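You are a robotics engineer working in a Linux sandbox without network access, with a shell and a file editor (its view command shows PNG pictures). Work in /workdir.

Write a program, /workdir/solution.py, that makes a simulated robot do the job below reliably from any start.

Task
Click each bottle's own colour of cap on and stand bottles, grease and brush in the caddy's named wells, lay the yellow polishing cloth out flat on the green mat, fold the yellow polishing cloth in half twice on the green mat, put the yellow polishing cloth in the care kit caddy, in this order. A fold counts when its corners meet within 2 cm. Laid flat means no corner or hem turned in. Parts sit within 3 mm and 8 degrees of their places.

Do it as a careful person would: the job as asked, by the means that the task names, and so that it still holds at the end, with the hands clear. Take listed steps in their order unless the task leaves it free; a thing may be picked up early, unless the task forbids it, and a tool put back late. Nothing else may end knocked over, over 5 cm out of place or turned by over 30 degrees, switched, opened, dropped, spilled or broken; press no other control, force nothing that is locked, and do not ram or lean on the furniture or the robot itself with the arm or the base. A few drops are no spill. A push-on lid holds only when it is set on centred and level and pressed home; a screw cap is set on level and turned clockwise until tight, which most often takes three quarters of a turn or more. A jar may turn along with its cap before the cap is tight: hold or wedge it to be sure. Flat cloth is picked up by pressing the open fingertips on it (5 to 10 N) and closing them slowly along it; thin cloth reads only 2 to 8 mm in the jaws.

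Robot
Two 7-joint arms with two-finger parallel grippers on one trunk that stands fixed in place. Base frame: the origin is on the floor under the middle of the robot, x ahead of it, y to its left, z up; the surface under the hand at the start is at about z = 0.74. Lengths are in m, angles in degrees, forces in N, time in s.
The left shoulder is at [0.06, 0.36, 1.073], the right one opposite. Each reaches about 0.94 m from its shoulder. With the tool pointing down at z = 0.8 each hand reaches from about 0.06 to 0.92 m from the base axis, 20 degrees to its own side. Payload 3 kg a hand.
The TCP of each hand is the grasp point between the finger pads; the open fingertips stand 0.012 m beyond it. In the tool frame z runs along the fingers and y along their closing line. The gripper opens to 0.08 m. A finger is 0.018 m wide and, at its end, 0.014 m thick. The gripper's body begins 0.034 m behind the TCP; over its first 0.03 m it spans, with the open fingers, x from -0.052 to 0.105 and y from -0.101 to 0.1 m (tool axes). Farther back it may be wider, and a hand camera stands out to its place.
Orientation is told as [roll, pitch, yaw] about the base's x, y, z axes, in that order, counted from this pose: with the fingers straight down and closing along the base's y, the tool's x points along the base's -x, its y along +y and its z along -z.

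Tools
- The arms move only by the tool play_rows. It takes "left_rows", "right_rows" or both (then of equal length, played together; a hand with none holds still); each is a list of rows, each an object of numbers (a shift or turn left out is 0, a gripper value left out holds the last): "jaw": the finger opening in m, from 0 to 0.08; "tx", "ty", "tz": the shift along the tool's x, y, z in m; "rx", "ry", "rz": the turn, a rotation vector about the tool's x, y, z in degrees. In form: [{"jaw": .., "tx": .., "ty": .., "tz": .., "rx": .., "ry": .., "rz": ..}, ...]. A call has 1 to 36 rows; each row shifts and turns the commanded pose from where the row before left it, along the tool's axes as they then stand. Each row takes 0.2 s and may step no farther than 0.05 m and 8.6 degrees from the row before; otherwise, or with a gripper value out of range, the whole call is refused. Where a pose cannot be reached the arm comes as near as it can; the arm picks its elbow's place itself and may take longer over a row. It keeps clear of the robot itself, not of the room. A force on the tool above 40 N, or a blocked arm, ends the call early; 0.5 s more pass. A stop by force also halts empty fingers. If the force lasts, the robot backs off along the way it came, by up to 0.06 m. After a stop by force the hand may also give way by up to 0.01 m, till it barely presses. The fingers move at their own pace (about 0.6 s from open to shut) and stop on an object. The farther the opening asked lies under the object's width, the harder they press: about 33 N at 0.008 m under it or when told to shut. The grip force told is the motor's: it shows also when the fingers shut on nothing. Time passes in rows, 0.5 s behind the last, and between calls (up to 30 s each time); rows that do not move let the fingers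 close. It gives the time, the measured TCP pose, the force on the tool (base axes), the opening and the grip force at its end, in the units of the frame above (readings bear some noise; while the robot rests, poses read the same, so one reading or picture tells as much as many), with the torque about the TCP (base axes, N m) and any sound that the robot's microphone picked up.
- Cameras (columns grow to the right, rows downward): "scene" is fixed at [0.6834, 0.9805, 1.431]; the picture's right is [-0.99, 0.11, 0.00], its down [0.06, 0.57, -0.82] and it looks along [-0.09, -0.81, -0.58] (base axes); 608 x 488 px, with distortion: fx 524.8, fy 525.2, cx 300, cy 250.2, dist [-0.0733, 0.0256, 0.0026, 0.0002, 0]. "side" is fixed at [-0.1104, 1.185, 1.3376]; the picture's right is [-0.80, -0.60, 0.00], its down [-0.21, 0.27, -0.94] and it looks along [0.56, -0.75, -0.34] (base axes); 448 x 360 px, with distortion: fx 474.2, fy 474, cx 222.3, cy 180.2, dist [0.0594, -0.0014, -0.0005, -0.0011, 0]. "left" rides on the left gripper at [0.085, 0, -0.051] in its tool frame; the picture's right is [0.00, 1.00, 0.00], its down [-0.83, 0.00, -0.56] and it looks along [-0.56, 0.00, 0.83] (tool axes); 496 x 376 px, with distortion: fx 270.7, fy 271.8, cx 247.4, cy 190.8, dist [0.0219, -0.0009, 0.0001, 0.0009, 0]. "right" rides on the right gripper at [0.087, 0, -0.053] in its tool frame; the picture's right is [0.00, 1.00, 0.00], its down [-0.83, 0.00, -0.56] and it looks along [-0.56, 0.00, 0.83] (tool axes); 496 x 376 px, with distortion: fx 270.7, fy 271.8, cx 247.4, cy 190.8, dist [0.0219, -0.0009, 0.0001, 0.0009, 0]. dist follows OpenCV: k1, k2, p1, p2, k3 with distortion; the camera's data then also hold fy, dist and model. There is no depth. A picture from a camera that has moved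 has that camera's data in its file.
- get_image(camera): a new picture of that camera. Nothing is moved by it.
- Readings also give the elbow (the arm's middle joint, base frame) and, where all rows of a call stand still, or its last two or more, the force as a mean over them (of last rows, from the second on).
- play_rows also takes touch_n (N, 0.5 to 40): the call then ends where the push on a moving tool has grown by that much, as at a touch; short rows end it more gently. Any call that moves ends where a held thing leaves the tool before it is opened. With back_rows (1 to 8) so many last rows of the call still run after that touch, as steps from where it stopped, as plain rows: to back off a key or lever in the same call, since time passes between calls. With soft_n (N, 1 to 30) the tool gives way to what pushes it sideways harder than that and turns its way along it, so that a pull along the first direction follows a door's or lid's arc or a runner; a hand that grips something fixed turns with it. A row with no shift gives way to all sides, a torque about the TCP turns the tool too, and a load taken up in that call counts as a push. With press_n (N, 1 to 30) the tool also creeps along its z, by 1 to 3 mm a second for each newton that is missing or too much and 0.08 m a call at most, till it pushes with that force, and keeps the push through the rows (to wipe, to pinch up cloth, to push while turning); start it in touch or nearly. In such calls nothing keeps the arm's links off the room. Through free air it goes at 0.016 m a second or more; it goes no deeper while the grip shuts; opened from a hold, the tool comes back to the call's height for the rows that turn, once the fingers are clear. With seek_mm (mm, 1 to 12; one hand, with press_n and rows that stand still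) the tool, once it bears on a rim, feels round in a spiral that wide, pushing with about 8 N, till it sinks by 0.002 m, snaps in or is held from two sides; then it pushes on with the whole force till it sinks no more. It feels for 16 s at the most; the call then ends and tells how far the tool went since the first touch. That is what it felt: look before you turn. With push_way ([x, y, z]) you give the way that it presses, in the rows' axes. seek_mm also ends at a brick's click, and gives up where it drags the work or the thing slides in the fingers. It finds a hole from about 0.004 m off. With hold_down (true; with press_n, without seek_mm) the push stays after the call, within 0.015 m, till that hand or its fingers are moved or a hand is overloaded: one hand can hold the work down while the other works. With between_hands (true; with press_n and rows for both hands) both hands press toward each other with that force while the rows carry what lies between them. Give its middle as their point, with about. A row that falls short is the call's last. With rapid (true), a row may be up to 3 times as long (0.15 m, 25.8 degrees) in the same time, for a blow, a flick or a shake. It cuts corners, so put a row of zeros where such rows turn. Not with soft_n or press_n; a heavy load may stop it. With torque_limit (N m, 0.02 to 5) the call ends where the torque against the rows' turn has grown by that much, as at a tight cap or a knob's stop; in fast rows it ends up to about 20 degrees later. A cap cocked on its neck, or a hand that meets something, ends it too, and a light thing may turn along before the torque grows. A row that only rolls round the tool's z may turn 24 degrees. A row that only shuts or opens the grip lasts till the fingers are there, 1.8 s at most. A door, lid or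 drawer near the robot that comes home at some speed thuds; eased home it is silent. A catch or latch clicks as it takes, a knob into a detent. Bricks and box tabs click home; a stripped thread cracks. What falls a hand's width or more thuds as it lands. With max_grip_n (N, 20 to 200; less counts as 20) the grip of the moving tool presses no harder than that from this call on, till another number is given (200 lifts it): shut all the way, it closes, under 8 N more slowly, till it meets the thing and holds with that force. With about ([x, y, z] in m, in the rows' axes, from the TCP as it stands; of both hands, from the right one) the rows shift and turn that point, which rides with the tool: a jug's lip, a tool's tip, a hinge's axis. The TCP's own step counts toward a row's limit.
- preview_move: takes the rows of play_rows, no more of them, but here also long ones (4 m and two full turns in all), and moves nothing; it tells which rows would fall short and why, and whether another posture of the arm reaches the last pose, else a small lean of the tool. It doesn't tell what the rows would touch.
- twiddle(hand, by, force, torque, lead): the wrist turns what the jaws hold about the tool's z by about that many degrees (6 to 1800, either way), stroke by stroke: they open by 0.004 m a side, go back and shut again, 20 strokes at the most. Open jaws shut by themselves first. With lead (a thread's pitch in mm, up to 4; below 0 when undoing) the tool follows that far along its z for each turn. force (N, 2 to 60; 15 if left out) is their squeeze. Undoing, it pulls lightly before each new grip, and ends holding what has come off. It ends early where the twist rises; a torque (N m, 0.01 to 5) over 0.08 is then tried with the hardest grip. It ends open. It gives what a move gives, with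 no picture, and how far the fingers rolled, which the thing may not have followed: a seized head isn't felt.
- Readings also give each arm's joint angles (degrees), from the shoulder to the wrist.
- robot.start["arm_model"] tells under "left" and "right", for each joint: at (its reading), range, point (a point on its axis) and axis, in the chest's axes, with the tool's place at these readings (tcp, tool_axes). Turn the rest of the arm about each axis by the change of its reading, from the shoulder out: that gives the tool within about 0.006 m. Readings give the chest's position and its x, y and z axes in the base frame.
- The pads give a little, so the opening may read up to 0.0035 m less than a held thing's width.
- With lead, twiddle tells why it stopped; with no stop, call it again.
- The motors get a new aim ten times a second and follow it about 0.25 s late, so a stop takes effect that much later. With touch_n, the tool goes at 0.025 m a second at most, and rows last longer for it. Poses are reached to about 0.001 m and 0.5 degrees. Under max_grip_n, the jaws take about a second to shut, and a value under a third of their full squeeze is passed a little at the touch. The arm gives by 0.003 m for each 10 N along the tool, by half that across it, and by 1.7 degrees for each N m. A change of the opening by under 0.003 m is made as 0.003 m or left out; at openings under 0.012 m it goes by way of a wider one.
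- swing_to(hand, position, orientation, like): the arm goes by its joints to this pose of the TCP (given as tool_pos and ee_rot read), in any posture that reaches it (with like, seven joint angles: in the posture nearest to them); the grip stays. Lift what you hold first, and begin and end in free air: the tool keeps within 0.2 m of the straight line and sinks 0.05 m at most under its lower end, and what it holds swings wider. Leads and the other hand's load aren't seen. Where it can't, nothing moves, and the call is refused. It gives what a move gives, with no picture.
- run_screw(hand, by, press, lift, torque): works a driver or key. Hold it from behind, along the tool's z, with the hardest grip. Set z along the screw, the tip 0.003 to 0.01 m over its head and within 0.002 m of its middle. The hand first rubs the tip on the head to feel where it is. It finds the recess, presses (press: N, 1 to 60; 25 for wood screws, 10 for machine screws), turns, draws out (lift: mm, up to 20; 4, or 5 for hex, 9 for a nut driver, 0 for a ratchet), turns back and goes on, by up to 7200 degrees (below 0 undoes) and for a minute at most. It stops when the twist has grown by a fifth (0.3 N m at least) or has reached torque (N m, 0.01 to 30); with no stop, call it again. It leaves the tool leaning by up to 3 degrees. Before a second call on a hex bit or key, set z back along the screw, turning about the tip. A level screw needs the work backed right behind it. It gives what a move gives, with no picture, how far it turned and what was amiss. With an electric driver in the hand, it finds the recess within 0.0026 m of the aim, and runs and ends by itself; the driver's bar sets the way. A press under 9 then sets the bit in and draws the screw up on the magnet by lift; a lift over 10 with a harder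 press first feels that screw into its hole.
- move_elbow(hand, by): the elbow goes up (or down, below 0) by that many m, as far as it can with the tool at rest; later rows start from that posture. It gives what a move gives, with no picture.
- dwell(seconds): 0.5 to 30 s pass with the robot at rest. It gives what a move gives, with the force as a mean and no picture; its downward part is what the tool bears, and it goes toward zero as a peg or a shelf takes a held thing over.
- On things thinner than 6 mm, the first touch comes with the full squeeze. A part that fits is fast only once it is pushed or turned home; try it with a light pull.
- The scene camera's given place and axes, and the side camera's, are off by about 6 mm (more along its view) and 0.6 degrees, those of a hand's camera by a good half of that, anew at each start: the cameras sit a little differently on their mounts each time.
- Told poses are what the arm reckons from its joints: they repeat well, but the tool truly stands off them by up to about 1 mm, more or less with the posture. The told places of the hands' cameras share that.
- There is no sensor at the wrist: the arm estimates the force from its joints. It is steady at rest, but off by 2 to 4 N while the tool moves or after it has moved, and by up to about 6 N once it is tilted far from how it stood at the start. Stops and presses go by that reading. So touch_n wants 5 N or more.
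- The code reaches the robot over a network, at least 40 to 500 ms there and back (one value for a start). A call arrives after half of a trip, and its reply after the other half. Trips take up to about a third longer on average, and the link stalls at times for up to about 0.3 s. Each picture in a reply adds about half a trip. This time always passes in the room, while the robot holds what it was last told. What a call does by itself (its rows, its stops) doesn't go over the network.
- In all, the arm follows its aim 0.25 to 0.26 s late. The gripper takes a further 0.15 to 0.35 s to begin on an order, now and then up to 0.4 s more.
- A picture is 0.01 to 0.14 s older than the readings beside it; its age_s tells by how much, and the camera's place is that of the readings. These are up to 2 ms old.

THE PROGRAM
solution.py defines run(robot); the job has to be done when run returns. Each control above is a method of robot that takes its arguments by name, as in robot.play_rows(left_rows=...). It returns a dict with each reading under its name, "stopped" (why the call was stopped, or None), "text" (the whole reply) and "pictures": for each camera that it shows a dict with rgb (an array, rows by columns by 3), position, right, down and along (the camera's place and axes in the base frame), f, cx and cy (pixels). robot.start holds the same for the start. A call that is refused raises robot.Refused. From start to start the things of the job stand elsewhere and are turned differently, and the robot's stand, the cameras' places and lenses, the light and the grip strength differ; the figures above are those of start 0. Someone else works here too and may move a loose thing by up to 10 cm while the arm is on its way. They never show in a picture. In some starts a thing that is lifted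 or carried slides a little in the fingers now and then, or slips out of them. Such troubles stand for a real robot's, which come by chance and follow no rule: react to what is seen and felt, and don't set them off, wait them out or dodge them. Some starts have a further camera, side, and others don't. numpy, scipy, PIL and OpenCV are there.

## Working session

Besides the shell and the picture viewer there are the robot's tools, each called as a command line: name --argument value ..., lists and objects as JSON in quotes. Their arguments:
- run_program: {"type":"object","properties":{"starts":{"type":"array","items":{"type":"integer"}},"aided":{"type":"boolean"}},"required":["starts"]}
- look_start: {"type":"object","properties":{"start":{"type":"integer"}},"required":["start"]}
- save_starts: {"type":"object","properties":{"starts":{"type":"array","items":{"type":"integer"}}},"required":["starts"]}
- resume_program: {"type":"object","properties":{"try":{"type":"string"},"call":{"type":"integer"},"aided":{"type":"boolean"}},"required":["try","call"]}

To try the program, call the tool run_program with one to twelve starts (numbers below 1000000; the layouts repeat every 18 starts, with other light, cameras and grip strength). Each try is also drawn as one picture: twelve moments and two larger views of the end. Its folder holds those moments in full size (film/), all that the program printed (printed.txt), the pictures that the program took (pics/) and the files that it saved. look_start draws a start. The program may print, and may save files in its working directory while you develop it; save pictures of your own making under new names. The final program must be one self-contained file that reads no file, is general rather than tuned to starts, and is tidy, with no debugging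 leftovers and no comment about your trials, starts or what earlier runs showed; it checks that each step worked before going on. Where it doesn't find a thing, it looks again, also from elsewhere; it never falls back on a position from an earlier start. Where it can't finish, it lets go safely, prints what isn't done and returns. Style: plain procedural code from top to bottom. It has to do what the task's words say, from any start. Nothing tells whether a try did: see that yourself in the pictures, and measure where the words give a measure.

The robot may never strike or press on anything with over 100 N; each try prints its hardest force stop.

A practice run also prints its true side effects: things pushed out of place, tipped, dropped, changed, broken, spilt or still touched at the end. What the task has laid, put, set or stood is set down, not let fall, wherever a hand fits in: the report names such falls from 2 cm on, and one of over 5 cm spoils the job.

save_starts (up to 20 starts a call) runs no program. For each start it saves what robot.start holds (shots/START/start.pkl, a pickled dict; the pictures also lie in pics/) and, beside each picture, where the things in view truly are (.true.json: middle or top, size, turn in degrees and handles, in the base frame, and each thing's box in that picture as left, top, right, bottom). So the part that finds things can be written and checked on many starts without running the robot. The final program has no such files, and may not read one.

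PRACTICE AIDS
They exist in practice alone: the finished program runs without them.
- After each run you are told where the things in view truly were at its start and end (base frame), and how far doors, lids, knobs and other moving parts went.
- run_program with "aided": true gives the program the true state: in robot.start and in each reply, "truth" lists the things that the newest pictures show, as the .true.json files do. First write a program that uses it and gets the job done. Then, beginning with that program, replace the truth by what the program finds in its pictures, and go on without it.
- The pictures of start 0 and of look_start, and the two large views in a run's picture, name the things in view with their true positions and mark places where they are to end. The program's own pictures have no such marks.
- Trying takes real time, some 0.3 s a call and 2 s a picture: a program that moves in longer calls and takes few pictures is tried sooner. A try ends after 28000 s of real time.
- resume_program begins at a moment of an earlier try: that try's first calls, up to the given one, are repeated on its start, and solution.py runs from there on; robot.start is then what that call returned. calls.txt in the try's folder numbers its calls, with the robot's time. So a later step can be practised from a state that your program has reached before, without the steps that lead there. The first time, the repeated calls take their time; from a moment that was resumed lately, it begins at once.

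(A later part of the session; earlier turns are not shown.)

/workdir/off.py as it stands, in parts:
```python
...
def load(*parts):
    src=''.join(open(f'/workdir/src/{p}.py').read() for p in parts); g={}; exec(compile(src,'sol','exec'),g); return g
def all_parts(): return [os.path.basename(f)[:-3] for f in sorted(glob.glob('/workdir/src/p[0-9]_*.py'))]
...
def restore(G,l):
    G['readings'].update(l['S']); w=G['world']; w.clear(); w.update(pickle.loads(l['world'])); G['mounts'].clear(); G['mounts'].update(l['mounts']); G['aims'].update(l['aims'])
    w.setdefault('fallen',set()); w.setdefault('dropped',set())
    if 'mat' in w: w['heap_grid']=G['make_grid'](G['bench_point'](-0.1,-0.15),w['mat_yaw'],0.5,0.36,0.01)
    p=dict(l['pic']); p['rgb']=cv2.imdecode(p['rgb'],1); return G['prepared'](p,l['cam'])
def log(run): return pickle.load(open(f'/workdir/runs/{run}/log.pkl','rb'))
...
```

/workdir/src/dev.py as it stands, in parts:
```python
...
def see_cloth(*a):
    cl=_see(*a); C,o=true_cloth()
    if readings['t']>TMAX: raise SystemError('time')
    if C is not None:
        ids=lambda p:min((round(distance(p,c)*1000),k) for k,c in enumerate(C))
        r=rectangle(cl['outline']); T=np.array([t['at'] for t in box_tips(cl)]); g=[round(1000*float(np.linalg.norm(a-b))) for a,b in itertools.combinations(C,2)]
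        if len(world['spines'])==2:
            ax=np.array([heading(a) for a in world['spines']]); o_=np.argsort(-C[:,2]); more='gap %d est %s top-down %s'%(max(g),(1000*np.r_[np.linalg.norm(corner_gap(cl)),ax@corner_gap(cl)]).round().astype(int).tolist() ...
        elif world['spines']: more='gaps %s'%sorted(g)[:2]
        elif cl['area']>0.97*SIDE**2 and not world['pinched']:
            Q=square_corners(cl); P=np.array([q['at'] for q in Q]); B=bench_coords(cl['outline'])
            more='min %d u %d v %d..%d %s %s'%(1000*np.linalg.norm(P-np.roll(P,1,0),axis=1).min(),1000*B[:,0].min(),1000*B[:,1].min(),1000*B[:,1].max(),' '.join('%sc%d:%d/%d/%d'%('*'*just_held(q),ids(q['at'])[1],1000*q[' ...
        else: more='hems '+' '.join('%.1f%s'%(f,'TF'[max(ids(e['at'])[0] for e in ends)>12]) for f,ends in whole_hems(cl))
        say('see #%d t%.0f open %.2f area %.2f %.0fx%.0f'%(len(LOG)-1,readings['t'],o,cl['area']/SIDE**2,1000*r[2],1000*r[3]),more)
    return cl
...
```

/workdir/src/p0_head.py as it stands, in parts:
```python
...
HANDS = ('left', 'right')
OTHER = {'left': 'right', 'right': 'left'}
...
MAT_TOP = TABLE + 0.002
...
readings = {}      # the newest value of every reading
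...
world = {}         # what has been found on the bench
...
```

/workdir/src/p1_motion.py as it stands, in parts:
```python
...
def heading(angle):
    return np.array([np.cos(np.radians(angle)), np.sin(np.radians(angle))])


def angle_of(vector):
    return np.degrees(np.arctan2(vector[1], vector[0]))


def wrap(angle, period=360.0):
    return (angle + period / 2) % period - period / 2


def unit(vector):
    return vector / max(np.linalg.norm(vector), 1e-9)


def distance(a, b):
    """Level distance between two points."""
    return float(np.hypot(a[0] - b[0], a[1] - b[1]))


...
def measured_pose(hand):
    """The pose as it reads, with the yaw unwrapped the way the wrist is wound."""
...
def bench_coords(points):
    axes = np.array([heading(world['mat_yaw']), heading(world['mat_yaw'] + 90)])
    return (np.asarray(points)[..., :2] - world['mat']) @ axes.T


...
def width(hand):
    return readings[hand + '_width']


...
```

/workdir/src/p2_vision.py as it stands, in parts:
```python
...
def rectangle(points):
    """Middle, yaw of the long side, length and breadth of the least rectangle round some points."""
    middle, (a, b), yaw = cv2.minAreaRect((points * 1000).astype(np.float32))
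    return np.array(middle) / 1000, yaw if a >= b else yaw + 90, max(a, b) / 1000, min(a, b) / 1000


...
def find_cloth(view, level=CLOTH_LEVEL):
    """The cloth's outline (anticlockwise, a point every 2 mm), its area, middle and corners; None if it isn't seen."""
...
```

```bash
cd /workdir; cat t44.py t48.py | cut -c1-260; cat > t71.py <<'EOF'
from off import *
import sys
G=load(*all_parts()); globals().update(G)
L=log(sys.argv[1]); last=None
for k,l in enumerate(L):
    t=[t for t in (l['truth'] or []) if t['name']=='orange t-shirt']
    if t:
        c=np.array(t[0]['own_corners']+[t[0]['centre']])
        if last is None or np.abs(c-last).max()>0.01:
            restore(G,l); print(k,l['cam'],round(l['S']['t']),l['by'][-3:],bench_coords(c).round(2).tolist() if 'mat' in world else ''); last=c
EOF
python3 t71.py 074_start69; for s in 54 55 58 59 63 66 68; do echo "=== $s"; grep -E 'C\| (see|lay|fold|stow|take|smooth|even|DONE)|went wrong|not good|While|Could not|END' runs/074_start$s/out.txt | sed 's/^ *C| //; s/top-down//' | awk '{printf "%s | ", $0} END {print ""}' | sed -E 's/see #([0-9]+) t[0-9]+ open [0-9.]+ area/#\1/g; s/ hems  \|/ |/g; s/min [0-9]+ u -?[0-9]+ v -?[0-9]+\.\.[0-9]+ //g' | cut -c1-900; done
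```

```text
# zoomed crops round the cloth with true corners: t44.py 064:4,8 cols zoom
from off import *
import sys
G=load(*all_parts()); globals().update(G)
ims=[];tags=[]
for spec in sys.argv[1].split('+'):
    run,ks=spec.split(':'); run=[r for r in os.listdir('runs') if r.startswith(run)][-1]; L=log(run)
    for k in map(int,ks.split(',')):
        v=restore(G,L[k]); m=v['yellow']>0.5; b=blobs(m,50)
        c=b[0].mean(0) if b else np.array([240,190]); R=int(sys.argv[4]) if len(sys.argv)>4 else 90; z=float(sys.argv[3])
        M=np.array([[z,0,z*(R-c[0])],[0,z,z*(R-c[1])]]); im=cv2.warpAffine(np.clip(v['rgb']*1.3,0,255).astype(np.uint8),M,(int(2*R*z),)*2,flags=cv2.INTER_CUBIC)
        t=[t for t in L[k]['truth'] or [] if t['name']=='yellow polishing cloth']
        if t:
            for i,p in enumerate(project(v,np.array(t[0]['own_corners']))):
                q=tuple((M@[*p,1]).astype(int).tolist()); cv2.circle(im,q,3,(255,0,0),-1); cv2.putText(im,str(i),q,0,0.6,(255,255,255),1)
        ims.append(im); tags.append('%s %d'%(run[:3],k))
sheet(ims,int(sys.argv[2]),tags=tags,scale=1)
# calls in a time span: t48.py RUN t0 t1
from off import *
import sys
G=load(*all_parts()); globals().update(G)
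L=log(sys.argv[1]); restore(G,L[-1]); C=pickle.load(open(f'runs/{sys.argv[1]}/calls.pkl','rb'))
for c in C:
    S=c['S']
    if float(sys.argv[2])<=S['t']<=float(sys.argv[3]):
        readings.update(S); P={h:measured_pose(h) for h in HANDS}
        print('%.0f'%S['t'],'>'.join(c['by'][-4:-1]),*['%s%s w%.1f'%(h[0].upper(),np.r_[1000*bench_coords(P[h]),1000*(P[h][2]-MAT_TOP),P[h][3:]].round().astype(int).tolist(),1000*width(h)) for h in HANDS],'gap %d'%(1000*arms_gap(P)),(S['stopped'] or '')[:60])
        if len(sys.argv)>4: print('     ',*['%s el%s mod%s j%s'%(h[0].upper(),np.r_[1000*bench_coords(S[h+'_elbow']),1000*(S[h+'_elbow'][2]-MAT_TOP)].round().astype(int).tolist(),np.r_[1000*bench_coords(arm_spheres(h,P[h])[3,:3]),1000*(arm_spheres(h,P[h])[3,2]
0 left 2 ['search', 'bench_views', 'look_at'] [[-0.09, -0.25], [-0.15, -0.28], [-0.18, -0.21], [-0.1, -0.39], [-0.15, -0.28]]
49 scene 412 ['lay_by_hem', 'pinch', 'held'] [[-0.1, -0.23], [-0.16, -0.26], [-0.18, -0.18], [-0.12, -0.37], [-0.15, -0.25]]
50 left 442 ['see_cloth', 'see_cloth', 'look_at'] [[-0.24, 0.18], [-0.16, 0.15], [-0.2, -0.01], [-0.18, 0.22], [-0.21, 0.09]]
53 scene 470 ['lay_by_hem', 'pinch', 'held'] [[-0.25, 0.18], [-0.17, 0.14], [-0.2, -0.01], [-0.18, 0.22], [-0.21, 0.08]]
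57 scene 512 ['lay_by_hem', 'pinch', 'held'] [[-0.25, 0.19], [-0.17, 0.12], [-0.2, -0.02], [-0.19, 0.22], [-0.21, 0.07]]
58 left 540 ['see_cloth', 'see_cloth', 'look_at'] [[-0.29, 0.19], [-0.12, 0.11], [-0.28, 0.08], [-0.2, 0.09], [-0.21, 0.01]]
61 left 580 ['see_cloth', 'see_cloth', 'look_at'] [[-0.29, -0.07], [-0.13, -0.08], [-0.29, -0.1], [-0.2, -0.11], [-0.22, -0.17]]
64 left 625 ['see_cloth', 'see_cloth', 'look_at'] [[-0.29, -0.13], [-0.13, -0.16], [-0.29, -0.16], [-0.19, -0.18], [-0.23, -0.25]]
72 left 723 ['see_cloth', 'see_cloth', 'look_at'] [[-0.27, -0.13], [-0.12, -0.17], [-0.28, -0.16], [-0.19, -0.19], [-0.23, -0.25]]
75 scene 749 ['lay_by_hem', 'pinch', 'held'] [[-0.25, -0.11], [-0.11, -0.16], [-0.28, -0.16], [-0.18, -0.17], [-0.22, -0.24]]
76 left 779 ['see_cloth', 'see_cloth', 'look_at'] [[-0.24, -0.07], [-0.19, -0.0], [-0.27, -0.2], [-0.1, 0.06], [-0.19, -0.05]]
80 left 838 ['see_cloth', 'see_cloth', 'look_at'] [[-0.19, -0.22], [-0.15, -0.14], [-0.23, -0.34], [-0.06, -0.08], [-0.15, -0.19]]
85 left 900 ['see_cloth', 'see_cloth', 'look_at'] [[-0.19, -0.22], [-0.15, -0.15], [-0.23, -0.34], [-0.06, -0.09], [-0.15, -0.19]]
90 left 958 ['see_cloth', 'see_cloth', 'look_at'] [[-0.19, -0.22], [-0.15, -0.15], [-0.23, -0.34], [-0.05, -0.11], [-0.15, -0.2]]
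=== 54
A step went wrong: stopped in row 2 (left hand): the held thing left the tool; the commanded pose is now the measured one. | A step went wrong: the grease has slipped. | While making things safe: stopped in row 1 (left hand): the held thing left the tool; the commanded pose is now the measured one. | #43 0.27 178x166 | lay_by_corner | #46 0.39 260x169 | lay_by_side | #49 0.68 277x231 hems 0.9T | A step went wrong: the fingers did not get hold of the cloth. | #53 0.65 286x212 hems 0.6T | #58 1.03 279x278 c2:4/4/6 *c3:4/5/5 *c0:10/16/16 c1:5/4/1 OPEN | smooth_corner | #60 1.04 282x278 c2:3/4/6 *c3:3/5/5 *c0:2/7/12 c1:6/4/1 OPEN | fold_once | #64 0.53 283x144 gaps [11, 11] | fold_twice | #67 0.28 148x145 gap 15 est [11, 2, -11]  [[-3, 9, 4], [3, -5, 2], [-3, -5, 1], [2, 0, 1]] | stow_cloth | #71 0.27 145x143 gap 18 est [13, -1, -13]  [[0, 12, 8], [2, -4, 5], [-4, -3, 4], [1, -5, 3]] | even_
=== 55
A step went wrong: the oil cap is not in the fingers. | #34 0.28 218x133 | lay_by_corner | #37 0.42 253x168 | lay_by_side | #40 0.67 285x236 hems 1.0T | A step went wrong: the fingers did not get hold of the cloth. | #44 0.65 284x239 hems 1.0T | #48 0.93 280x261 hems 0.8T 14.8F 6.0T 9.7F 10.0F | #53 1.04 279x277 c3:7/8/11 *c2:9/17/15 *c1:11/21/16 c0:4/2/5 OPEN | smooth_corner | smooth_corner | #55 1.05 282x277 c3:7/8/11 *c2:2/9/12 *c1:4/13/14 c0:4/2/5 OPEN | fold_once | #59 0.53 281x143 gaps [8, 17] | fold_twice | #62 0.28 150x149 gap 18 est [21, 15, -15]  [[-9, 7, 7], [4, -6, 6], [4, -4, 4], [0, 2, 1]] | The fold is not good enough; the cloth is spread out again. | lay_by_corner | #65 0.30 259x119 | lay_by_side | #68 0.63 289x182 hems 5.4F 0.6T | #74 1.04 282x278 c0:4/2/3 *c3:1/3/7 *c2:1/2/12 c1:5/7/12 OPEN | fold_once | #78 0.54 280x146 gaps [8, 19] | fold_twice | #81 0.28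 150x146 gap 
=== 58
#32 0.28 217x135 | lay_by_corner | #35 0.37 272x147 | lay_by_side | #38 0.62 276x266 hems 1.1T 6.3F | #42 0.87 276x274 hems 7.0F 2.2T | #48 1.04 280x279 c3:7/8/1 c2:4/4/1 *c1:0/1/9 *c0:6/7/4 OPEN | fold_once | #52 0.54 282x144 gaps [5, 12] | fold_twice | #55 0.28 147x144 gap 16 est [15, -3, 15]  [[0, -5, 12], [-2, 10, 4], [-2, -6, 2], [2, 1, 1]] | stow_cloth | #59 0.27 145x143 gap 20 est [13, -2, -13]  [[1, -2, 17], [-3, -4, 9], [2, 13, 7], [0, -7, 3]] | even_layers | #60 0.28 146x146 gap 18 est [4, 0, -4]  [[1, -3, 17], [-2, -4, 8], [1, 12, 8], [0, -5, 3]] | DONE t568 | 
=== 59
#31 0.27 222x128 | lay_by_corner | #34 0.44 230x196 | lay_by_side | #37 0.82 278x242 hems 7.5F 1.0T | A step went wrong: the fingers did not get hold of the cloth. | #41 0.80 282x236 hems 7.0F 0.5T | #47 1.04 281x280 c1:10/10/1 c2:6/6/1 *c3:6/4/2 *c0:10/17/14 OPEN | smooth_corner | smooth_corner | #50 1.05 282x281 c2:6/6/1 *c3:5/3/2 *c0:1/9/13 c1:6/7/1 OPEN | fold_once | #54 0.54 283x145 gaps [5, 12] | fold_twice | #57 0.27 146x144 gap 15 est [11, 4, -10]  [[-2, 9, 4], [-1, -4, 2], [4, -5, 2], [1, 1, 1]] | stow_cloth | #61 0.27 144x144 gap 19 est [15, 2, -15]  [[-2, 13, 7], [-2, -5, 4], [2, -5, 4], [1, -4, 3]] | even_layers | #62 0.28 145x144 gap 11 est [9, 3, -9]  [[-2, 7, 8], [-2, -3, 4], [2, -3, 4], [2, -1, 3]] | DONE t585 | 
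=== 63
A step went wrong: stopped in row 2 (right hand): the held thing left the tool; the commanded pose is now the measured one. | #37 0.27 219x127 | lay_by_corner | #40 0.43 255x181 | lay_by_side | #43 0.71 279x225 hems 6.4F 0.6T | A step went wrong: the fingers did not get hold of the cloth. | #47 0.70 277x220 hems 6.3F 0.4T | #53 1.04 281x279 c2:6/6/4 *c3:2/4/1 *c0:1/5/11 c1:7/8/1 OPEN | fold_once | #57 0.53 282x144 gaps [10, 11] | fold_twice | #60 0.28 146x145 gap 14 est [7, 1, -7]  [[-1, -4, 7], [-2, 8, 6], [1, 1, 1], [2, -4, 1]] | stow_cloth | #64 0.27 145x145 gap 22 est [15, 0, -15]  [[-1, -5, 10], [-2, 15, 6], [1, -5, 5], [2, -6, 3]] | even_layers | #65 0.27 145x144 gap 14 est [6, 1, -5]  [[-1, -3, 10], [-3, 8, 9], [1, -2, 5], [3, -3, 3]] | DONE t565 | 
=== 66
#31 0.26 228x119 | lay_by_corner | #34 0.75 273x243 | lay_by_side | #37 1.01 279x276 c0:4/1/-1 *c3:5/14/19 *c2:0/5/15 c1:8/11/13  | #42 1.05 280x279 c2:5/4/1 c3:6/4/1 *c0:1/2/13 *c1:8/8/1 OPEN | smooth_corner | #44 1.04 280x279 c2:5/4/1 c3:6/4/1 *c0:1/3/13 *c1:8/8/1 OPEN | fold_once | #48 0.54 281x144 gaps [3, 6] | fold_twice | #51 0.29 154x149 gap 26 est [24, 14, -19]  [[3, -5, 10], [5, -7, 8], [1, -2, 6], [-10, 14, 2]] | The fold is not good enough; the cloth is spread out again. | lay_by_corner | #54 0.41 281x150 | lay_by_side | #57 0.58 291x162 hems 2.1T | #63 1.05 282x280 c2:4/2/1 *c3:1/2/1 *c0:3/4/4 c1:4/2/1 OPEN | fold_once | #67 0.53 284x144 gaps [15, 17] | fold_twice | #70 0.28 148x144 gap 16 est [6, 2, -6]  [[-2, 2, 6], [-1, -4, 5], [-1, 8, 3], [4, -7, 1]] | stow_cloth | #74 0.27 145x145 gap 16 est [15, 1, -15]  [[-2, -3, 8], [0, 11, 8], [-1, -3, 7], [3, -5, 7]] | even_layers |
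=== 68
A step went wrong: the grease is not in the fingers. | #37 0.29 221x144 | lay_by_corner | #40 0.38 242x168 | lay_by_side | #43 0.81 280x237 hems 7.3F 0.6T | A step went wrong: the fingers did not get hold of the cloth. | #47 0.79 279x231 hems 4.6F | lay_by_corner | #50 0.40 228x198 | lay_by_side | #53 0.80 276x240 hems 6.6F 1.1T | A step went wrong: the fingers did not get hold of the cloth. | #57 0.79 283x231 hems 4.0F 1.9T | #63 1.05 280x279 c1:5/4/1 c2:3/2/1 *c3:6/9/11 *c0:5/14/15 OPEN | fold_once | #67 0.54 284x145 gaps [8, 9] | fold_twice | #70 0.27 146x145 gap 11 est [8, 4, -7]  [[-2, 4, 12], [-1, -4, 8], [0, 2, 4], [3, -1, 4]] | stow_cloth | #74 0.27 144x142 gap 15 est [15, 2, -15]  [[-1, 10, 11], [-2, -5, 9], [3, -2, 7], [0, -3, 5]] | even_layers | #75 0.28 145x143 gap 8 est [7, 3, -7]  [[-1, 4, 11], [-2, -4, 8], [3, 0, 6], [1, 0, 5]] | DONE t731 | 
```

```bash
cd /workdir; python3 t44.py 074_start69:38,46,47,48+074_start59:37+074_start68:43,53+074_start62:44+074_start63:43 3 1.9 110; grep -A7 -E "see #(38|42|46) " runs/074_start69/out.txt | grep -E "again|pinch|see" | cut -c1-200; for a in "59 37" "68 43" "68 53" "63 43" "55 40" "54 49" "62 44"; do set -- $a; grep -A7 -E "see #$2 " runs/074_start$1/out.txt | grep -E "again|pinch" | cut -c1-200 | head -3; done
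```

```text
C| see #38 t319 open 0.78 area 0.82 283x241 hems 0.5T
C| again right #39 moved [ 1. -4.] true [[-2.0, 1.0, 1.0]]
C| again left #40 moved [ 0. -0.] true [[1.0, 0.0, 1.0]]
C| pinch #41 l w0.0 c0[6, -23, 12] r w1.8 c3[5, 0, 3]
C| see #42 t355 open 0.78 area 0.82 284x240 hems 0.6T
C| again right #43 moved [ 1. -3.] true [[-4.0, -2.0, 4.0]]
C| again left #44 moved [ 0. -1.] true [[0.0, -1.0, 1.0]]
C| pinch #45 l w0.0 c0[12, -11, 14] r w2.0 c3[10, 0, 0]
C| see #46 t390 open 0.78 area 0.81 285x237 hems 5.6F 0.5T
C| again right #47 moved [-2. -1.] true []
C| again left #48 moved [ 6. -2.] true [[14.0, -21.0, 1.0]]
C| pinch #49 l w2.7 c1[14, -2, 25] r w2.9 
C| see #50 t442 open 0.74 area 0.80 284x238 hems 7.2F 0.4T
C| again right #51 moved [ 7. -1.] true [[-4.0, 0.0, 18.0]]
C| again right #38 moved [-1. -3.] true [[-0.0, 1.0, 0.0]]
C| again left #39 moved [ 1. -0.] true [[1.0, -2.0, 3.0]]
C| pinch #40 l w0.0 c0[8, 0, 13] r w1.8 c3[4, 0, 2]
C| again right #44 moved [-1. -2.] true [[-0.0, 0.0, -1.0]]
C| again left #45 moved [ 0. -0.] true [[0.0, -0.0, 1.0]]
C| pinch #46 l w0.0 c0[5, 0, 13] r w2.0 c3[4, 1, 9]
C| again right #54 moved [ 2. -0.] true [[-1.0, -0.0, 6.0]]
C| again left #55 moved [0. 1.] true [[0.0, -2.0, 1.0]]
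C| pinch #56 l w0.0 c0[8, -2, 13] r w2.4 c3[-2, 0, 0]
C| again right #44 moved [-3. -3.] true [[0.0, 2.0, 0.0]]
C| again left #45 moved [2. 0.] true [[-0.0, -1.0, 1.0]]
C| pinch #46 l w0.0 c0[12, 0, 13] r w1.6 c3[7, 0, 7]
C| again right #41 moved [1. 1.] true [[-1.0, -0.0, 4.0]]
C| again left #42 moved [1. 0.] true [[-1.0, -2.0, 1.0]]
C| pinch #43 l w0.0 c0[11, -2, 13] r w1.7 c3[-1, -1, 1]
C| again right #50 moved [1. 0.] true [[0.0, -0.0, 1.0]]
C| again left #51 moved [1. 1.] true [[-1.0, 0.0, 1.0]]
C| pinch #52 l w0.0 c0[12, -2, 13] r w0.8 c3[11, 0, 12]
C| again right #45 moved [2. 0.] true [[14.0, -22.0, 6.0]]
C| again left #46 moved [ 1. -0.] true []
C| pinch #47 l w13.9 c1[6, 18, 14] r w40.6 c0[8, -12, 4]
```

View /workdir/v/a.png

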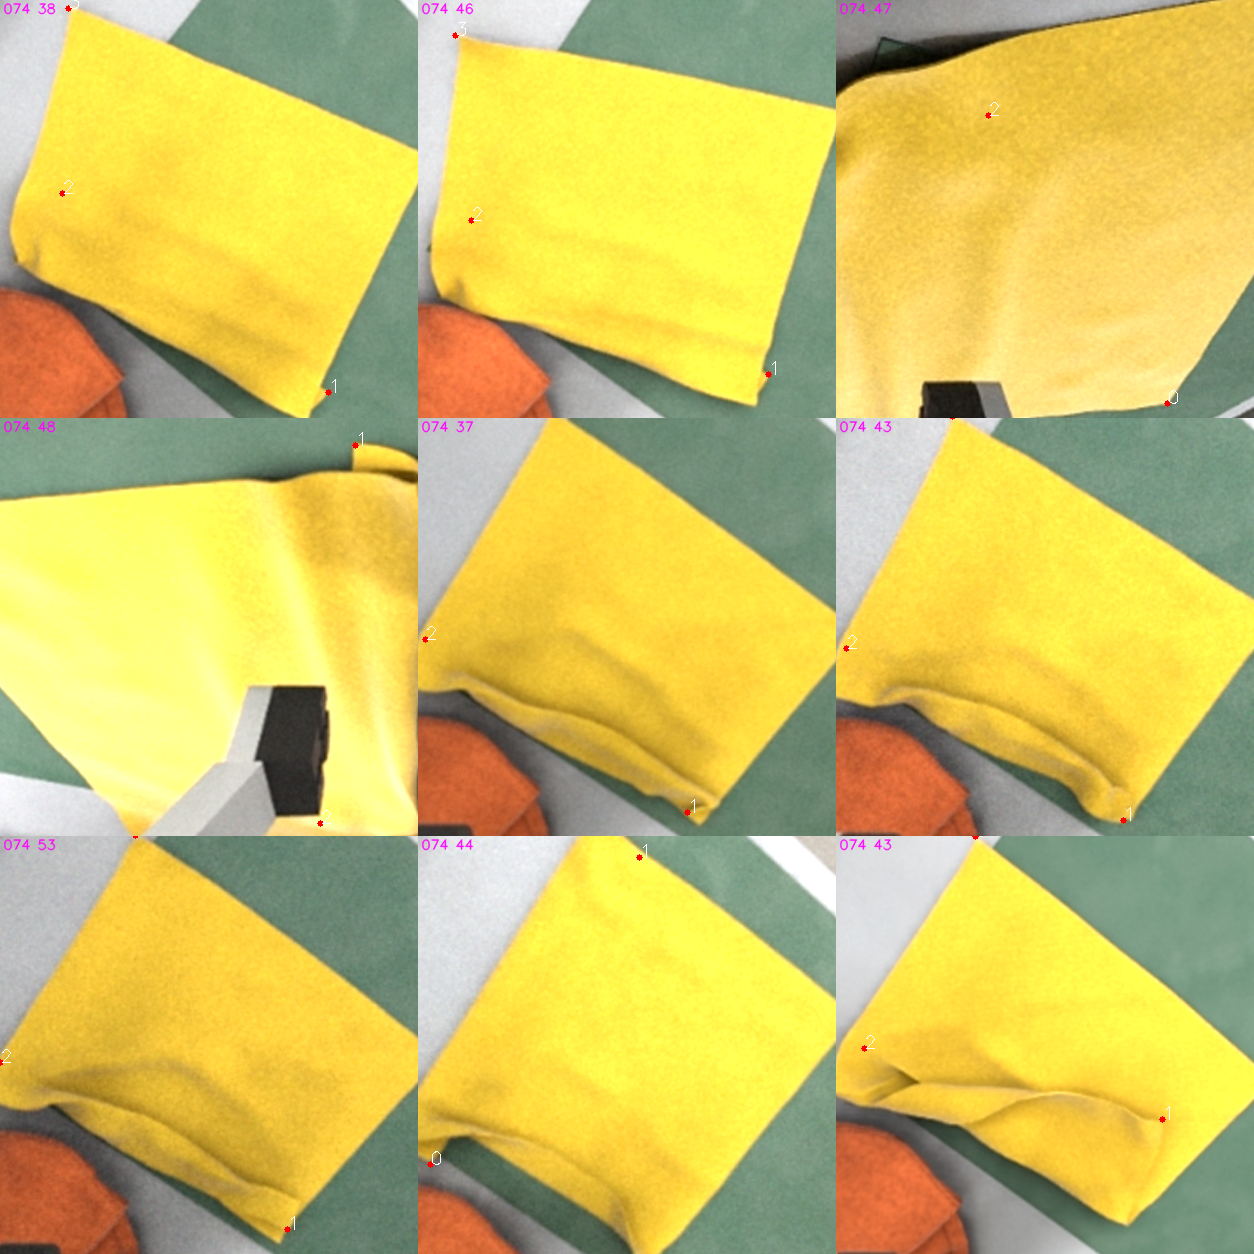

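```bash
cd /workdir; cat > t72.py <<'EOF'
from off import *
import sys,re
G=load(*all_parts()); globals().update(G)
def tc(l):
    t=[t for t in l['truth'] or [] if t['name']=='yellow polishing cloth']; return np.array(t[0]['own_corners']) if t else None
ST={**{k:'A' for k in (4,5,6,10,14,17)},**{k:'B' for k in (0,1,2,3,11,15,16)},7:'C',8:'D',9:'D',12:'D',13:'E'}
for run in sorted(r for r in os.listdir('runs') if r[:3] in sys.argv[1].split(',')):
    try: L=log(run); K=pickle.load(open(f'runs/{run}/calls.pkl','rb'))
    except Exception: continue
    for k,l in enumerate(L):
        if 'fold_twice' in l['by'] and l['cam']!='scene' and k+2<len(L) and 'see_cloth' in L[k+2]['by']:
            v=restore(G,L[k-1]); cl=find_cloth(v); C0=tc(L[k-1]); sp=world['spines'][0]; r0=rectangle(cl['outline'])
            restore(G,L[k+1]); h=l['cam']; P=measured_pose(h); w=width(h)
            v=restore(G,L[k+2]); C=tc(L[k+2])
            if len(world['spines'])<2 or C is None: continue
            ax=np.array([heading(a) for a in world['spines']]); D=1000*(C[:,:2]-C[:,:2].mean(0))@ax.T; g=max(1000*np.linalg.norm(a-b) for a,b in itertools.combinations(C,2))
            inw=-heading(sp+wrap(r0[1]+90-sp,180)); al=heading(angle_of(inw)+90); o=1000*(P[:2]-C0[:,:2].mean(0))
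            top=np.argmax(D[:,1]-D[:,0]); rest=np.delete(D,top,0).mean(0)
            mate=min((j for j in range(4) if j!=top),key=lambda j:distance(C0[j],C0[top])); d0=1000*(C0[top]-C0[mate])
            oth=[j for j in range(4) if j not in(top,mate)]; oth.sort(key=lambda j:distance(C0[j],C0[top])); d1=1000*(C0[oth[0]]-C0[oth[1]])
            r=rectangle(find_cloth(v)['outline'])
            print(run[:3],run[9:].rjust(3),ST[int(run[9:])%18],'#%3d'%(k+2),'gap %2d'%g,'top (%3d,%3d)'%tuple(D[top]-rest),'| w%.1f along %3d in %4d lean %3d,%3d'%(1000*w,o@al,o@inw,P[4:]@inw,P[4:]@al),'| f1 top-mate (%3d,%3d,%3d) side %d'%(d0[:2]@inw,d0[:2]@al,d0[2],np.sign((C0[top,:2]-P[:2])@al)),'other (%3d,%3d,%3d)'%(d1[:2]@inw,d1[:2]@al,d1[2]),'%dx%d'%(1000*r0[2],1000*r0[3]),'yaw %d'%wrap(r[1]-world['mat_yaw']-45,90))
EOF
python3 t72.py 071,072,074 | sort -t'p' -k2.1,2.4n | cut -c1-190
```

```text
072  45 D # 57 gap 10 top ( -2,  6) | w3.7 along  -3 in -117 lean  17,  0 | f1 top-mate (  2,  9, -1) side -1 other ( -3, -3, -6) 283x144 yaw 19
074  68 A # 70 gap 10 top ( -2,  5) | w4.2 along   0 in -119 lean  18,  0 | f1 top-mate (  2,  7,  1) side -1 other ( -5, -5, -3) 283x144 yaw 6
072  42 A # 82 gap 12 top ( -2,  3) | w4.3 along   2 in -117 lean  17,  0 | f1 top-mate (  9,  2,  3) side 1 other ( -2,  2,  1) 282x143 yaw 6
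072  53 A # 55 gap 13 top ( -9,  6) | w3.9 along   0 in -117 lean  18,  0 | f1 top-mate (  7,  2,  5) side -1 other ( -1, -2, -7) 282x145 yaw 8
074  63 D # 60 gap 13 top ( -2, 10) | w4.0 along  -3 in -116 lean  17,  0 | f1 top-mate (  2, 10, -1) side -1 other ( -8, -2, -5) 282x144 yaw 7
071  14 A # 76 gap 14 top ( -8,  7) | w3.4 along  -4 in -117 lean  18,  0 | f1 top-mate (  2, -5,  2) side -1 other (  3, -4,  1) 282x145 yaw 7
074  62 D #123 gap 14 top ( -2, 10) | w3.7 along   2 in -117 lean  18,  0 | f1 top-mate ( -6,  0,  2) side -1 other (-14,  0,  0) 281x142 yaw 17
071  11 B # 54 gap 15 top ( -3,  9) | w3.4 along  -1 in -118 lean  17,  0 | f1 top-mate (  0,  7,  8) side -1 other ( -5, -4, -2) 281x145 yaw 18
072  48 D # 55 gap 15 top ( -7,  8) | w5.9 along   0 in -121 lean  17,  0 | f1 top-mate (  4,  2,  0) side -1 other (  0,  0,  2) 279x143 yaw 3
074  54 B # 67 gap 15 top ( -3, 12) | w3.6 along   1 in -115 lean  17,  0 | f1 top-mate (  0, 10,  2) side -1 other ( -5, -8, -5) 282x144 yaw 16
074  59 A # 57 gap 15 top ( -3, 11) | w4.0 along  -3 in -118 lean  18,  0 | f1 top-mate (  0, 12,  2) side -1 other ( -4,  0,  0) 283x145 yaw 7
074  66 D # 70 gap 15 top ( -1, 10) | w3.9 along   3 in -113 lean  18,  0 | f1 top-mate ( 14, -5,  0) side 1 other ( 15,  5,  0) 283x143 yaw 14
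072  46 A # 54 gap 16 top ( -9,  6) | w3.3 along  -2 in -118 lean  18,  0 | f1 top-mate (  3, -3,  2) side -1 other (  2, -4,  2) 280x146 yaw 10
072  46 A # 74 gap 16 top ( -5, 13) | w3.5 along  -2 in -120 lean  18,  0 | f1 top-mate (  6, 10,  1) side -1 other (  2, -8,  0) 285x144 yaw 17
072  47 B # 57 gap 16 top ( -1, 13) | w3.8 along   3 in -117 lean  18,  0 | f1 top-mate ( 11, -6,  1) side 1 other (  7,  3, -5) 282x143 yaw 12
074  58 A # 55 gap 16 top ( -2, 12) | w3.6 along  -1 in -120 lean  17,  0 | f1 top-mate (  2, 11, -4) side -1 other ( -4, -2, -1) 281x144 yaw 15
071  15 B # 57 gap 17 top ( -7, 10) | w4.0 along  -1 in -116 lean  17,  0 | f1 top-mate (  7,  0,  3) side -1 other ( -2, -2, -8) 281x144 yaw 10
074  55 B # 62 gap 18 top (-11,  9) | w3.8 along   2 in -118 lean  17,  0 | f1 top-mate (  5, -2,  5) side -1 other (  2,-11, 13) 280x143 yaw 7
071  16 B # 65 gap 19 top ( -7, 11) | w3.6 along   0 in -117 lean  17,  0 | f1 top-mate (  0,  2, 13) side -1 other ( -1, -1,  2) 280x143 yaw 2
071  12 D # 55 gap 21 top (-12, 14) | w3.7 along   0 in -116 lean  18,  0 | f1 top-mate (  4,  3,  0) side -1 other (-11, -5, 21) 280x143 yaw 9
071  13 E # 60 gap 21 top ( -3, 10) | w3.8 along  -1 in -117 lean  18,  0 | f1 top-mate (  0,  5,  1) side 1 other ( -4,  5, 15) 282x142 yaw 15
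074  67 E # 70 gap 22 top ( -7, 11) | w6.5 along  -6 in -110 lean  17,  0 | f1 top-mate (-18,  4,  2) side 1 other ( 16,  7,  0) 286x141 yaw 0
074  62 D #101 gap 23 top (-14, 13) | w3.7 along   0 in -120 lean  17,  0 | f1 top-mate (  4, -1,  4) side -1 other ( -5,  0, -2) 279x144 yaw 8
072  41 A # 83 gap 25 top (-14, 13) | w3.7 along  -2 in -119 lean  17,  0 | f1 top-mate (  0,  0,  5) side -1 other (  2, -4,  0) 282x144 yaw 6
074  67 E #102 gap 25 top (-14, 14) | w3.4 along  -2 in -121 lean  17,  0 | f1 top-mate (  2, -2,  1) side -1 other (  1, -3,  7) 283x142 yaw 3
072  49 E # 63 gap 26 top ( -4,  4) | w3.6 along   7 in -114 lean  17,  0 | f1 top-mate ( 27, 29,  0) side 1 other (  0,  2,  2) 284x143 yaw 3
074  61 C # 66 gap 26 top (-17, 15) | w3.8 along   0 in -119 lean  17,  0 | f1 top-mate (  4, -2,  1) side -1 other ( -1, -8,  8) 279x142 yaw 5
074  66 D # 51 gap 26 top (-13, 18) | w3.9 along  -1 in -122 lean  17,  0 | f1 top-mate (  2,  0,  1) side -1 other (  2, -4,  3) 281x144 yaw 10
074  55 B # 81 gap 31 top ( -6, 19) | w3.5 along  -2 in -119 lean  17,  0 | f1 top-mate (  0,  9, 16) side -1 other ( -7, -2, -1) 280x146 yaw 13
072  44 D # 50 gap 35 top (-18, 22) | w3.4 along  -1 in -113 lean  17,  0 | f1 top-mate (-12,  0, 12) side -1 other (-16, -1, -4) 283x145 yaw 5
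```

```bash
cd /workdir; python3 t44.py 074_start61:66+074_start62:101+074_start66:51+074_start67:102+074_start55:62+074_start54:67+074_start59:57+074_start63:60 4 1.4 115
```

```text
(no output)
```

View /workdir/v/a.png

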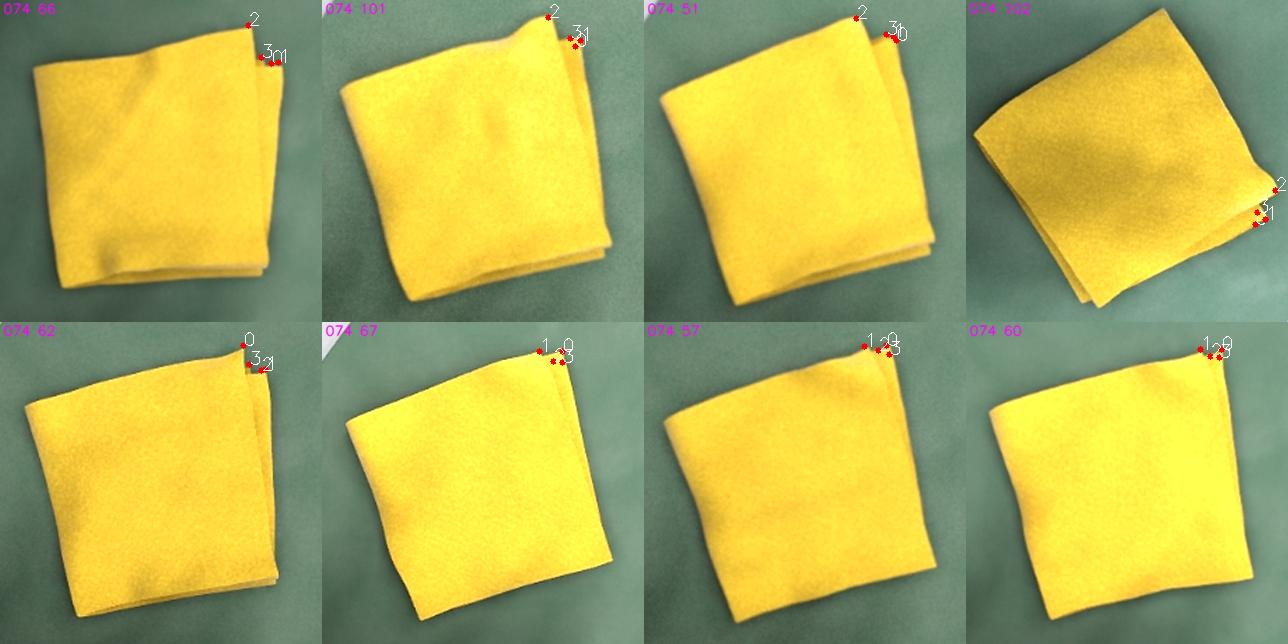

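```bash
cd /workdir; ls -l --time-style=+%H:%M runs/074_start*/out.txt runs/074_start*/log.pkl | awk '{print $6,$7}' | grep log | sort | tr '\n' ' '; echo; nproc; grep -E "sweep|see #(59|90|95|100|106|111) " runs/074_start61/out.txt | sed 's/^ *C| //' | cut -c1-110; cat > t73.py <<'EOF'
from off import *
import sys,re
G=load(*all_parts()); globals().update(G)
def tc(l):
    t=[t for t in l['truth'] or [] if t['name']=='yellow polishing cloth']; return np.array(t[0]['own_corners']) if t else None
for run in sorted(r for r in os.listdir('runs') if r[:3] in sys.argv[1].split(',')):
    L=log(run); K=pickle.load(open(f'runs/{run}/calls.pkl','rb'))
    for k,l in enumerate(L):
        if 'lay_by_hem' in l['by'] and l['cam']=='scene':
            c=[c for c in K if c['S']['t']<=l['S']['t'] and c['a'].get('press_n')][-1]; i=K.index(c) if False else [id(x) for x in K].index(id(c))
            restore(G,L[k-1]); C=tc(L[k-1]); miss=len(world['missed'])
            if C is None: continue
            for h in HANDS:
                readings.update(K[i-1]['S']); P=measured_pose(h); j=np.argmin([distance(x,P) for x in C])
                if distance(C[j],P)>0.03: continue
                inw=unit(unit(C[(j+1)%4,:2]-C[j,:2])+unit(C[j-1,:2]-C[j,:2])); way=heading(P[3]+90); way=way*np.sign(way@inw); oth=unit(measured_pose(OTHER[h])[:2]-P[:2]); side=np.array([-way[1],way[0]]); side=side*np.sign(side@oth)
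                o=1000*(C[j,:2]-P[:2]); w=l['S'][h+'_width']
                if C[j,2]<MAT_TOP+0.005: print('MISS' if w<0.001 else 'ok  ',h[0],run[:3],run[9:],'#%d'%k,'jaw %d'%(1000*width(h)),'askew %3d'%np.degrees(np.arcsin(inw@side)),'corner way %3d side %3d'%(o@way,o@side),'lean way %3d side %3d'%(P[4:]@way,P[4:]@side),'w %.1f'%(1000*w),'at',bench_coords(P).round(2),'hd',int(wrap(angle_of(way)-world['mat_yaw'])))
EOF
python3 t73.py 072,074 > v/p.txt; grep -c ok v/p.txt; grep MISS v/p.txt | cut -c1-150; grep "ok   l" v/p.txt | awk '{print $4,$5,"j"$7,"a"$9,"c",$12,$14,"ln",$17,$19,$23,$24,$25,$26,$27}' | head -60 | paste - - | cut -c1-170
```

```text
10:51 runs/074_start85/log.pkl 10:55 runs/074_start63/log.pkl 10:56 runs/074_start54/log.pkl 10:56 runs/074_start59/log.pkl 10:59 runs/074_start58/log.pkl 11:02 runs/074_start68/log.pkl 11:10 runs/074_start55/log.pkl 11:10 runs/074_start66/log.pkl 11:34 runs/074_start61/log.pkl 11:36 runs/074_start62/log.pkl 11:45 runs/074_start67/log.pkl 11:46 runs/074_start69/log.pkl 
2
sweep span 0.294 base [-0.06  0.03] way -90 line -170 L[0 0] R[360   0] gap 0.053
sweep span 0.183 base [-0.12  0.02] way -90 line -170 L[0 6] R[180   0] gap 0.033
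sweep span 0.233 base [-0.09  0.  ] way -90 line -180 L[0 6] R[180   0] gap 0.029
sweep span 0.245 base [-0.09 -0.  ] way -90 line -180 L[0 0] R[180   0] gap 0.026
see #59 t631 open 0.97 area 1.03 281x277 min 271 u -225 v -130..159 c3:5/6/8 *c0:1/3/2 *c1:5/7/3 c2:2/4/1 OPEN
sweep span 0.251 base [-0.08  0.  ] way -90 line -180 L[0 0] R[180  12] gap 0.034
sweep span 0.246 base [-0.09  0.02] way -90 line -170 L[0 0] R[360   0] gap 0.043
sweep span 0.254 base [-0.08 -0.  ] way -90 line -180 L[0 0] R[360   0] gap 0.028
sweep span 0.223 base [-0.1   0.02] way -90 line -170 L[0 0] R[360   0] gap 0.037
see #90 t1074 open 0.97 area 1.02 281x275 min 269 u -265 v -163..151 c3:3/7/5 *c0:4/0/7 *c1:13/18/8 c2:4/5/1 
see #95 t1131 open 0.96 area 1.01 279x277 min 268 u -262 v -161..145 c3:12/13/8 *c0:7/3/7 *c1:11/18/10 c2:5/7/
sweep span 0.242 base [-0.09  0.  ] way -90 line -180 L[0 0] R[180   0] gap 0.025
see #100 t1194 open 0.97 area 1.03 279x277 min 273 u -261 v -167..139 c0:6/2/6 c3:10/16/9 *c2:1/6/12 c1:13/15/
sweep span 0.238 base [-0.09  0.  ] way -90 line -180 L[0 6] R[180   0] gap 0.030
see #106 t1263 open 0.98 area 1.03 279x278 min 268 u -242 v -155..133 c2:6/5/-1 *c3:9/14/10 *c0:0/5/11 c1:13/1
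sweep span 0.246 base [-0.09  0.  ] way -90 line -180 L[0 0] R[360   0] gap 0.026
see #111 t1329 open 0.98 area 1.04 281x278 min 275 u -218 v -135..145 c3:8/7/1 *c2:10/16/16 *c1:14/17/4 c0:2/5
sweep span 0.254 base [-0.08  0.  ] way -90 line -180 L[0 0] R[180  18] gap 0.032
108
MISS l 072 40 #63 jaw 33 askew  46 corner way  -5 side -11 lean way   2 side   0 w 0.0 at [0.07 0.06] hd -101
MISS r 072 40 #63 jaw 34 askew  33 corner way  -9 side  -3 lean way   3 side  17 w 0.0 at [-0.18  0.11] hd -86
MISS r 072 42 #40 jaw 34 askew  46 corner way  -6 side  -8 lean way   2 side   6 w 0.0 at [-0.21  0.07] hd -95
MISS l 072 47 #41 jaw 33 askew  49 corner way  -9 side  -9 lean way   2 side   0 w 0.0 at [-0.07  0.12] hd -61
MISS l 072 52 #42 jaw 33 askew  70 corner way  -6 side  -8 lean way   3 side  11 w 0.0 at [0.05 0.02] hd -99
MISS l 072 52 #54 jaw 33 askew  49 corner way  -9 side -10 lean way   3 side   0 w 0.0 at [-0.02  0.04] hd 135
MISS l 072 52 #67 jaw 33 askew  44 corner way  -7 side  -7 lean way   2 side  11 w 0.0 at [0.04 0.14] hd -88
MISS l 072 53 #91 jaw 33 askew  44 corner way  -7 side  -5 lean way   2 side  11 w 0.0 at [0.05 0.13] hd -91
MISS l 074 54 #52 jaw 33 askew  66 corner way  -6 side  -9 lean way   3 side   5 w 0.0 at [0.05 0.01] hd -90
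MISS r 074 54 #52 jaw 34 askew  45 corner way  -5 side  -8 lean way   3 side   6 w 0.8 at [-0.21  0.01] hd -90
MISS l 074 55 #43 jaw 33 askew  84 corner way  -8 side  -8 lean way   2 side   6 w 0.0 at [ 0.06 -0.02] hd -98
MISS l 074 59 #40 jaw 35 askew  49 corner way  -6 side  -6 lean way   3 side   5 w 0.0 at [0.04 0.06] hd -88
MISS r 074 62 #110 jaw 33 askew  26 corner way  -3 side  -5 lean way   2 side   5 w 0.0 at [-0.21 -0.01] hd -89
MISS l 074 63 #46 jaw 34 askew  60 corner way  -5 side  -7 lean way   3 side  11 w 0.0 at [0.04 0.04] hd -88
MISS l 074 68 #46 jaw 34 askew  48 corner way  -5 side -10 lean way   2 side   0 w 0.0 at [0.02 0.07] hd -83
MISS l 074 68 #56 jaw 34 askew  47 corner way  -6 side  -7 lean way   3 side   6 w 0.0 at [0.04 0.05] hd -88
MISS l 074 69 #41 jaw 34 askew  44 corner way  -5 side  -9 lean way   2 side   0 w 0.0 at [-0.03  0.09] hd -68
MISS l 074 69 #45 jaw 44 askew  45 corner way  -8 side -13 lean way   3 side   0 w 0.0 at [-0.04  0.1 ] hd -63
MISS l 074 69 #53 jaw 35 askew  45 corner way  -5 side  -6 lean way   2 side  12 w 0.0 at [0.02 0.09] hd -82
MISS l 074 69 #67 jaw 34 askew  70 corner way  -5 side  -8 lean way   2 side   6 w 0.8 at [0.08 0.02] hd -103
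40 #59 j33 a43 c 19 -9 ln 2 0 [-0.27 0.08] hd 8 	40 #68 j43 a46 c -10 -13 ln 2 0 [0.07 0.06] hd -100 
40 #79 j33 a46 c -7 -7 ln 3 6 [0.05 0.11] hd -91 	40 #88 j34 a44 c -8 -8 ln 3 6 [0.04 0.11] hd -91 
41 #40 j34 a74 c -7 -8 ln 2 0 [ 0.07 -0.01] hd -100	41 #53 j34 a21 c -4 5 ln -3 6 [0.05 0.07] hd 84 
41 #66 j34 a46 c 21 -7 ln 2 0 [-0.06 0.04] hd 135 	41 #70 j34 a45 c -9 -5 ln 3 11 [0.06 0.1 ] hd -94
42 #40 j34 a53 c -5 -7 ln 2 12 [0.04 0.04] hd -95 	42 #44 j33 a52 c -5 -6 ln 3 6 [0.04 0.03] hd -96 
42 #55 j33 a44 c -6 -7 ln 2 11 [0.03 0.12] hd -90 	44 #41 j33 a46 c -7 -11 ln 3 0 [-0.05 0.13] hd -75 
44 #59 j34 a43 c -4 -10 ln 2 0 [-0. 0.06] hd -71 	45 #47 j33 a63 c -6 -6 ln 2 12 [0.04 0.01] hd -90 
45 #80 j33 a43 c -7 -12 ln 3 0 [-0.27 0.1 ] hd 11	46 #40 j33 a39 c 27 -5 ln 3 0 [-0.24 0.04] hd 4 
47 #45 j45 a49 c -10 -14 ln 3 0 [-0.07 0.12] hd -62 	47 #80 j34 a67 c -6 -7 ln 3 0 [-0.09 -0.12] hd -159 
48 #45 j33 a32 c -7 -8 ln 3 0 [-0.01 0.15] hd -92 	49 #54 j33 a46 c -6 -9 ln 2 0 [-0.18 0.11] hd 7 
52 #58 j43 a49 c -8 -14 ln 2 0 [-0.02 0.04] hd 133 	52 #72 j43 a44 c -8 -13 ln 3 12 [0.03 0.14] hd -86 
52 #86 j33 a44 c -6 -6 ln 2 12 [0.03 0.14] hd -88 	53 #45 j33 a49 c -5 -9 ln 3 0 [-0.03 0.07] hd -85 
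53 #79 j34 a46 c -6 -8 ln 2 0 [-0.04 0.15] hd -73 	53 #97 j43 a44 c -8 -11 ln 3 12 [0.04 0.12] hd -91 
54 #56 j43 a65 c -6 -15 ln 2 0 [ 0.04 -0. ] hd	55 #47 j43 a86 c -8 -14 ln 3 12 [ 0.05 -0.03] hd -99
55 #51 j33 a43 c -7 -6 ln 3 12 [0.02 0.11] hd -89 	55 #71 j34 a42 c -6 -10 ln 2 0 [0.01 0.04] hd -75 
58 #41 j33 a45 c -7 -7 ln 2 0 [-0.11 0.05] hd -26 	58 #45 j35 a51 c -5 -9 ln 2 0 [0.04 0.12] hd -86 
59 #44 j44 a49 c -6 -14 ln 2 0 [0.03 0.05] hd -88 	61 #49 j33 a82 c 21 -16 ln 3 0 [ 0.01 -0.11] hd 118
61 #57 j35 a39 c -5 -8 ln 2 0 [-0.12 0.06] hd 151 	61 #82 j34 a27 c -7 -7 ln 3 0 [ 0.01 -0. ] hd
61 #93 j33 a47 c -5 -6 ln 2 0 [-0. 0.15] hd -78 	62 #51 j44 a44 c 27 -9 ln 2 0 [-0.21 0.1 ] hd 0
62 #87 j35 a56 c -3 -12 ln 3 0 [-0.04 0.12] hd -60 	62 #110 j35 a87 c 3 -10 ln -2 0 [ 0.05 -0.01] hd 90
63 #50 j43 a60 c -7 -14 ln 2 6 [0.03 0.03] hd -88 	66 #60 j34 a59 c -3 -11 ln 2 0 [0.05 0.01] hd -87 
67 #52 j33 a46 c -6 -9 ln 2 0 [-0.19 0.17] hd -4 	67 #61 j34 a43 c -6 -10 ln 2 0 [-0.17 0.15] hd -4 
67 #89 j34 a56 c -5 -10 ln 3 0 [-0.07 0.12] hd 21 	68 #60 j44 a47 c -8 -12 ln 3 12 [0.03 0.04] hd -89 
69 #49 j34 a46 c 19 -13 ln 2 0 [ 0.05 -0.1 ] hd	69 #57 j35 a44 c -5 -8 ln 2 5 [0.02 0.09] hd -80 
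69 #79 j34 a47 c -6 -6 ln 3 12 [0.02 0.14] hd -79 	69 #84 j35 a43 c -7 -5 ln 2 5 [0.05 0.13] hd -94 
69 #93 j35 a46 c -6 -7 ln 3 5 [0.05 0.14] hd -90 	69 #98 j34 a45 c -7 -5 ln 2 12 [0.03 0.14] hd -89 
69 #103 j34 a45 c -6 -7 ln 3 6 [0.05 0.13] hd -90 	69 #108 j35 a44 c -7 -5 ln 3 11 [0.04 0.13] hd -92 
69 #113 j35 a45 c -6 -7 ln 3 5 [0.05 0.13] hd -89 	69 #118 j35 a44 c -5 -5 ln 2 12 [0.04 0.13] hd -91 
69 #123 j34 a45 c -7 -7 ln 3 5 [0.04 0.13] hd -90 	
```

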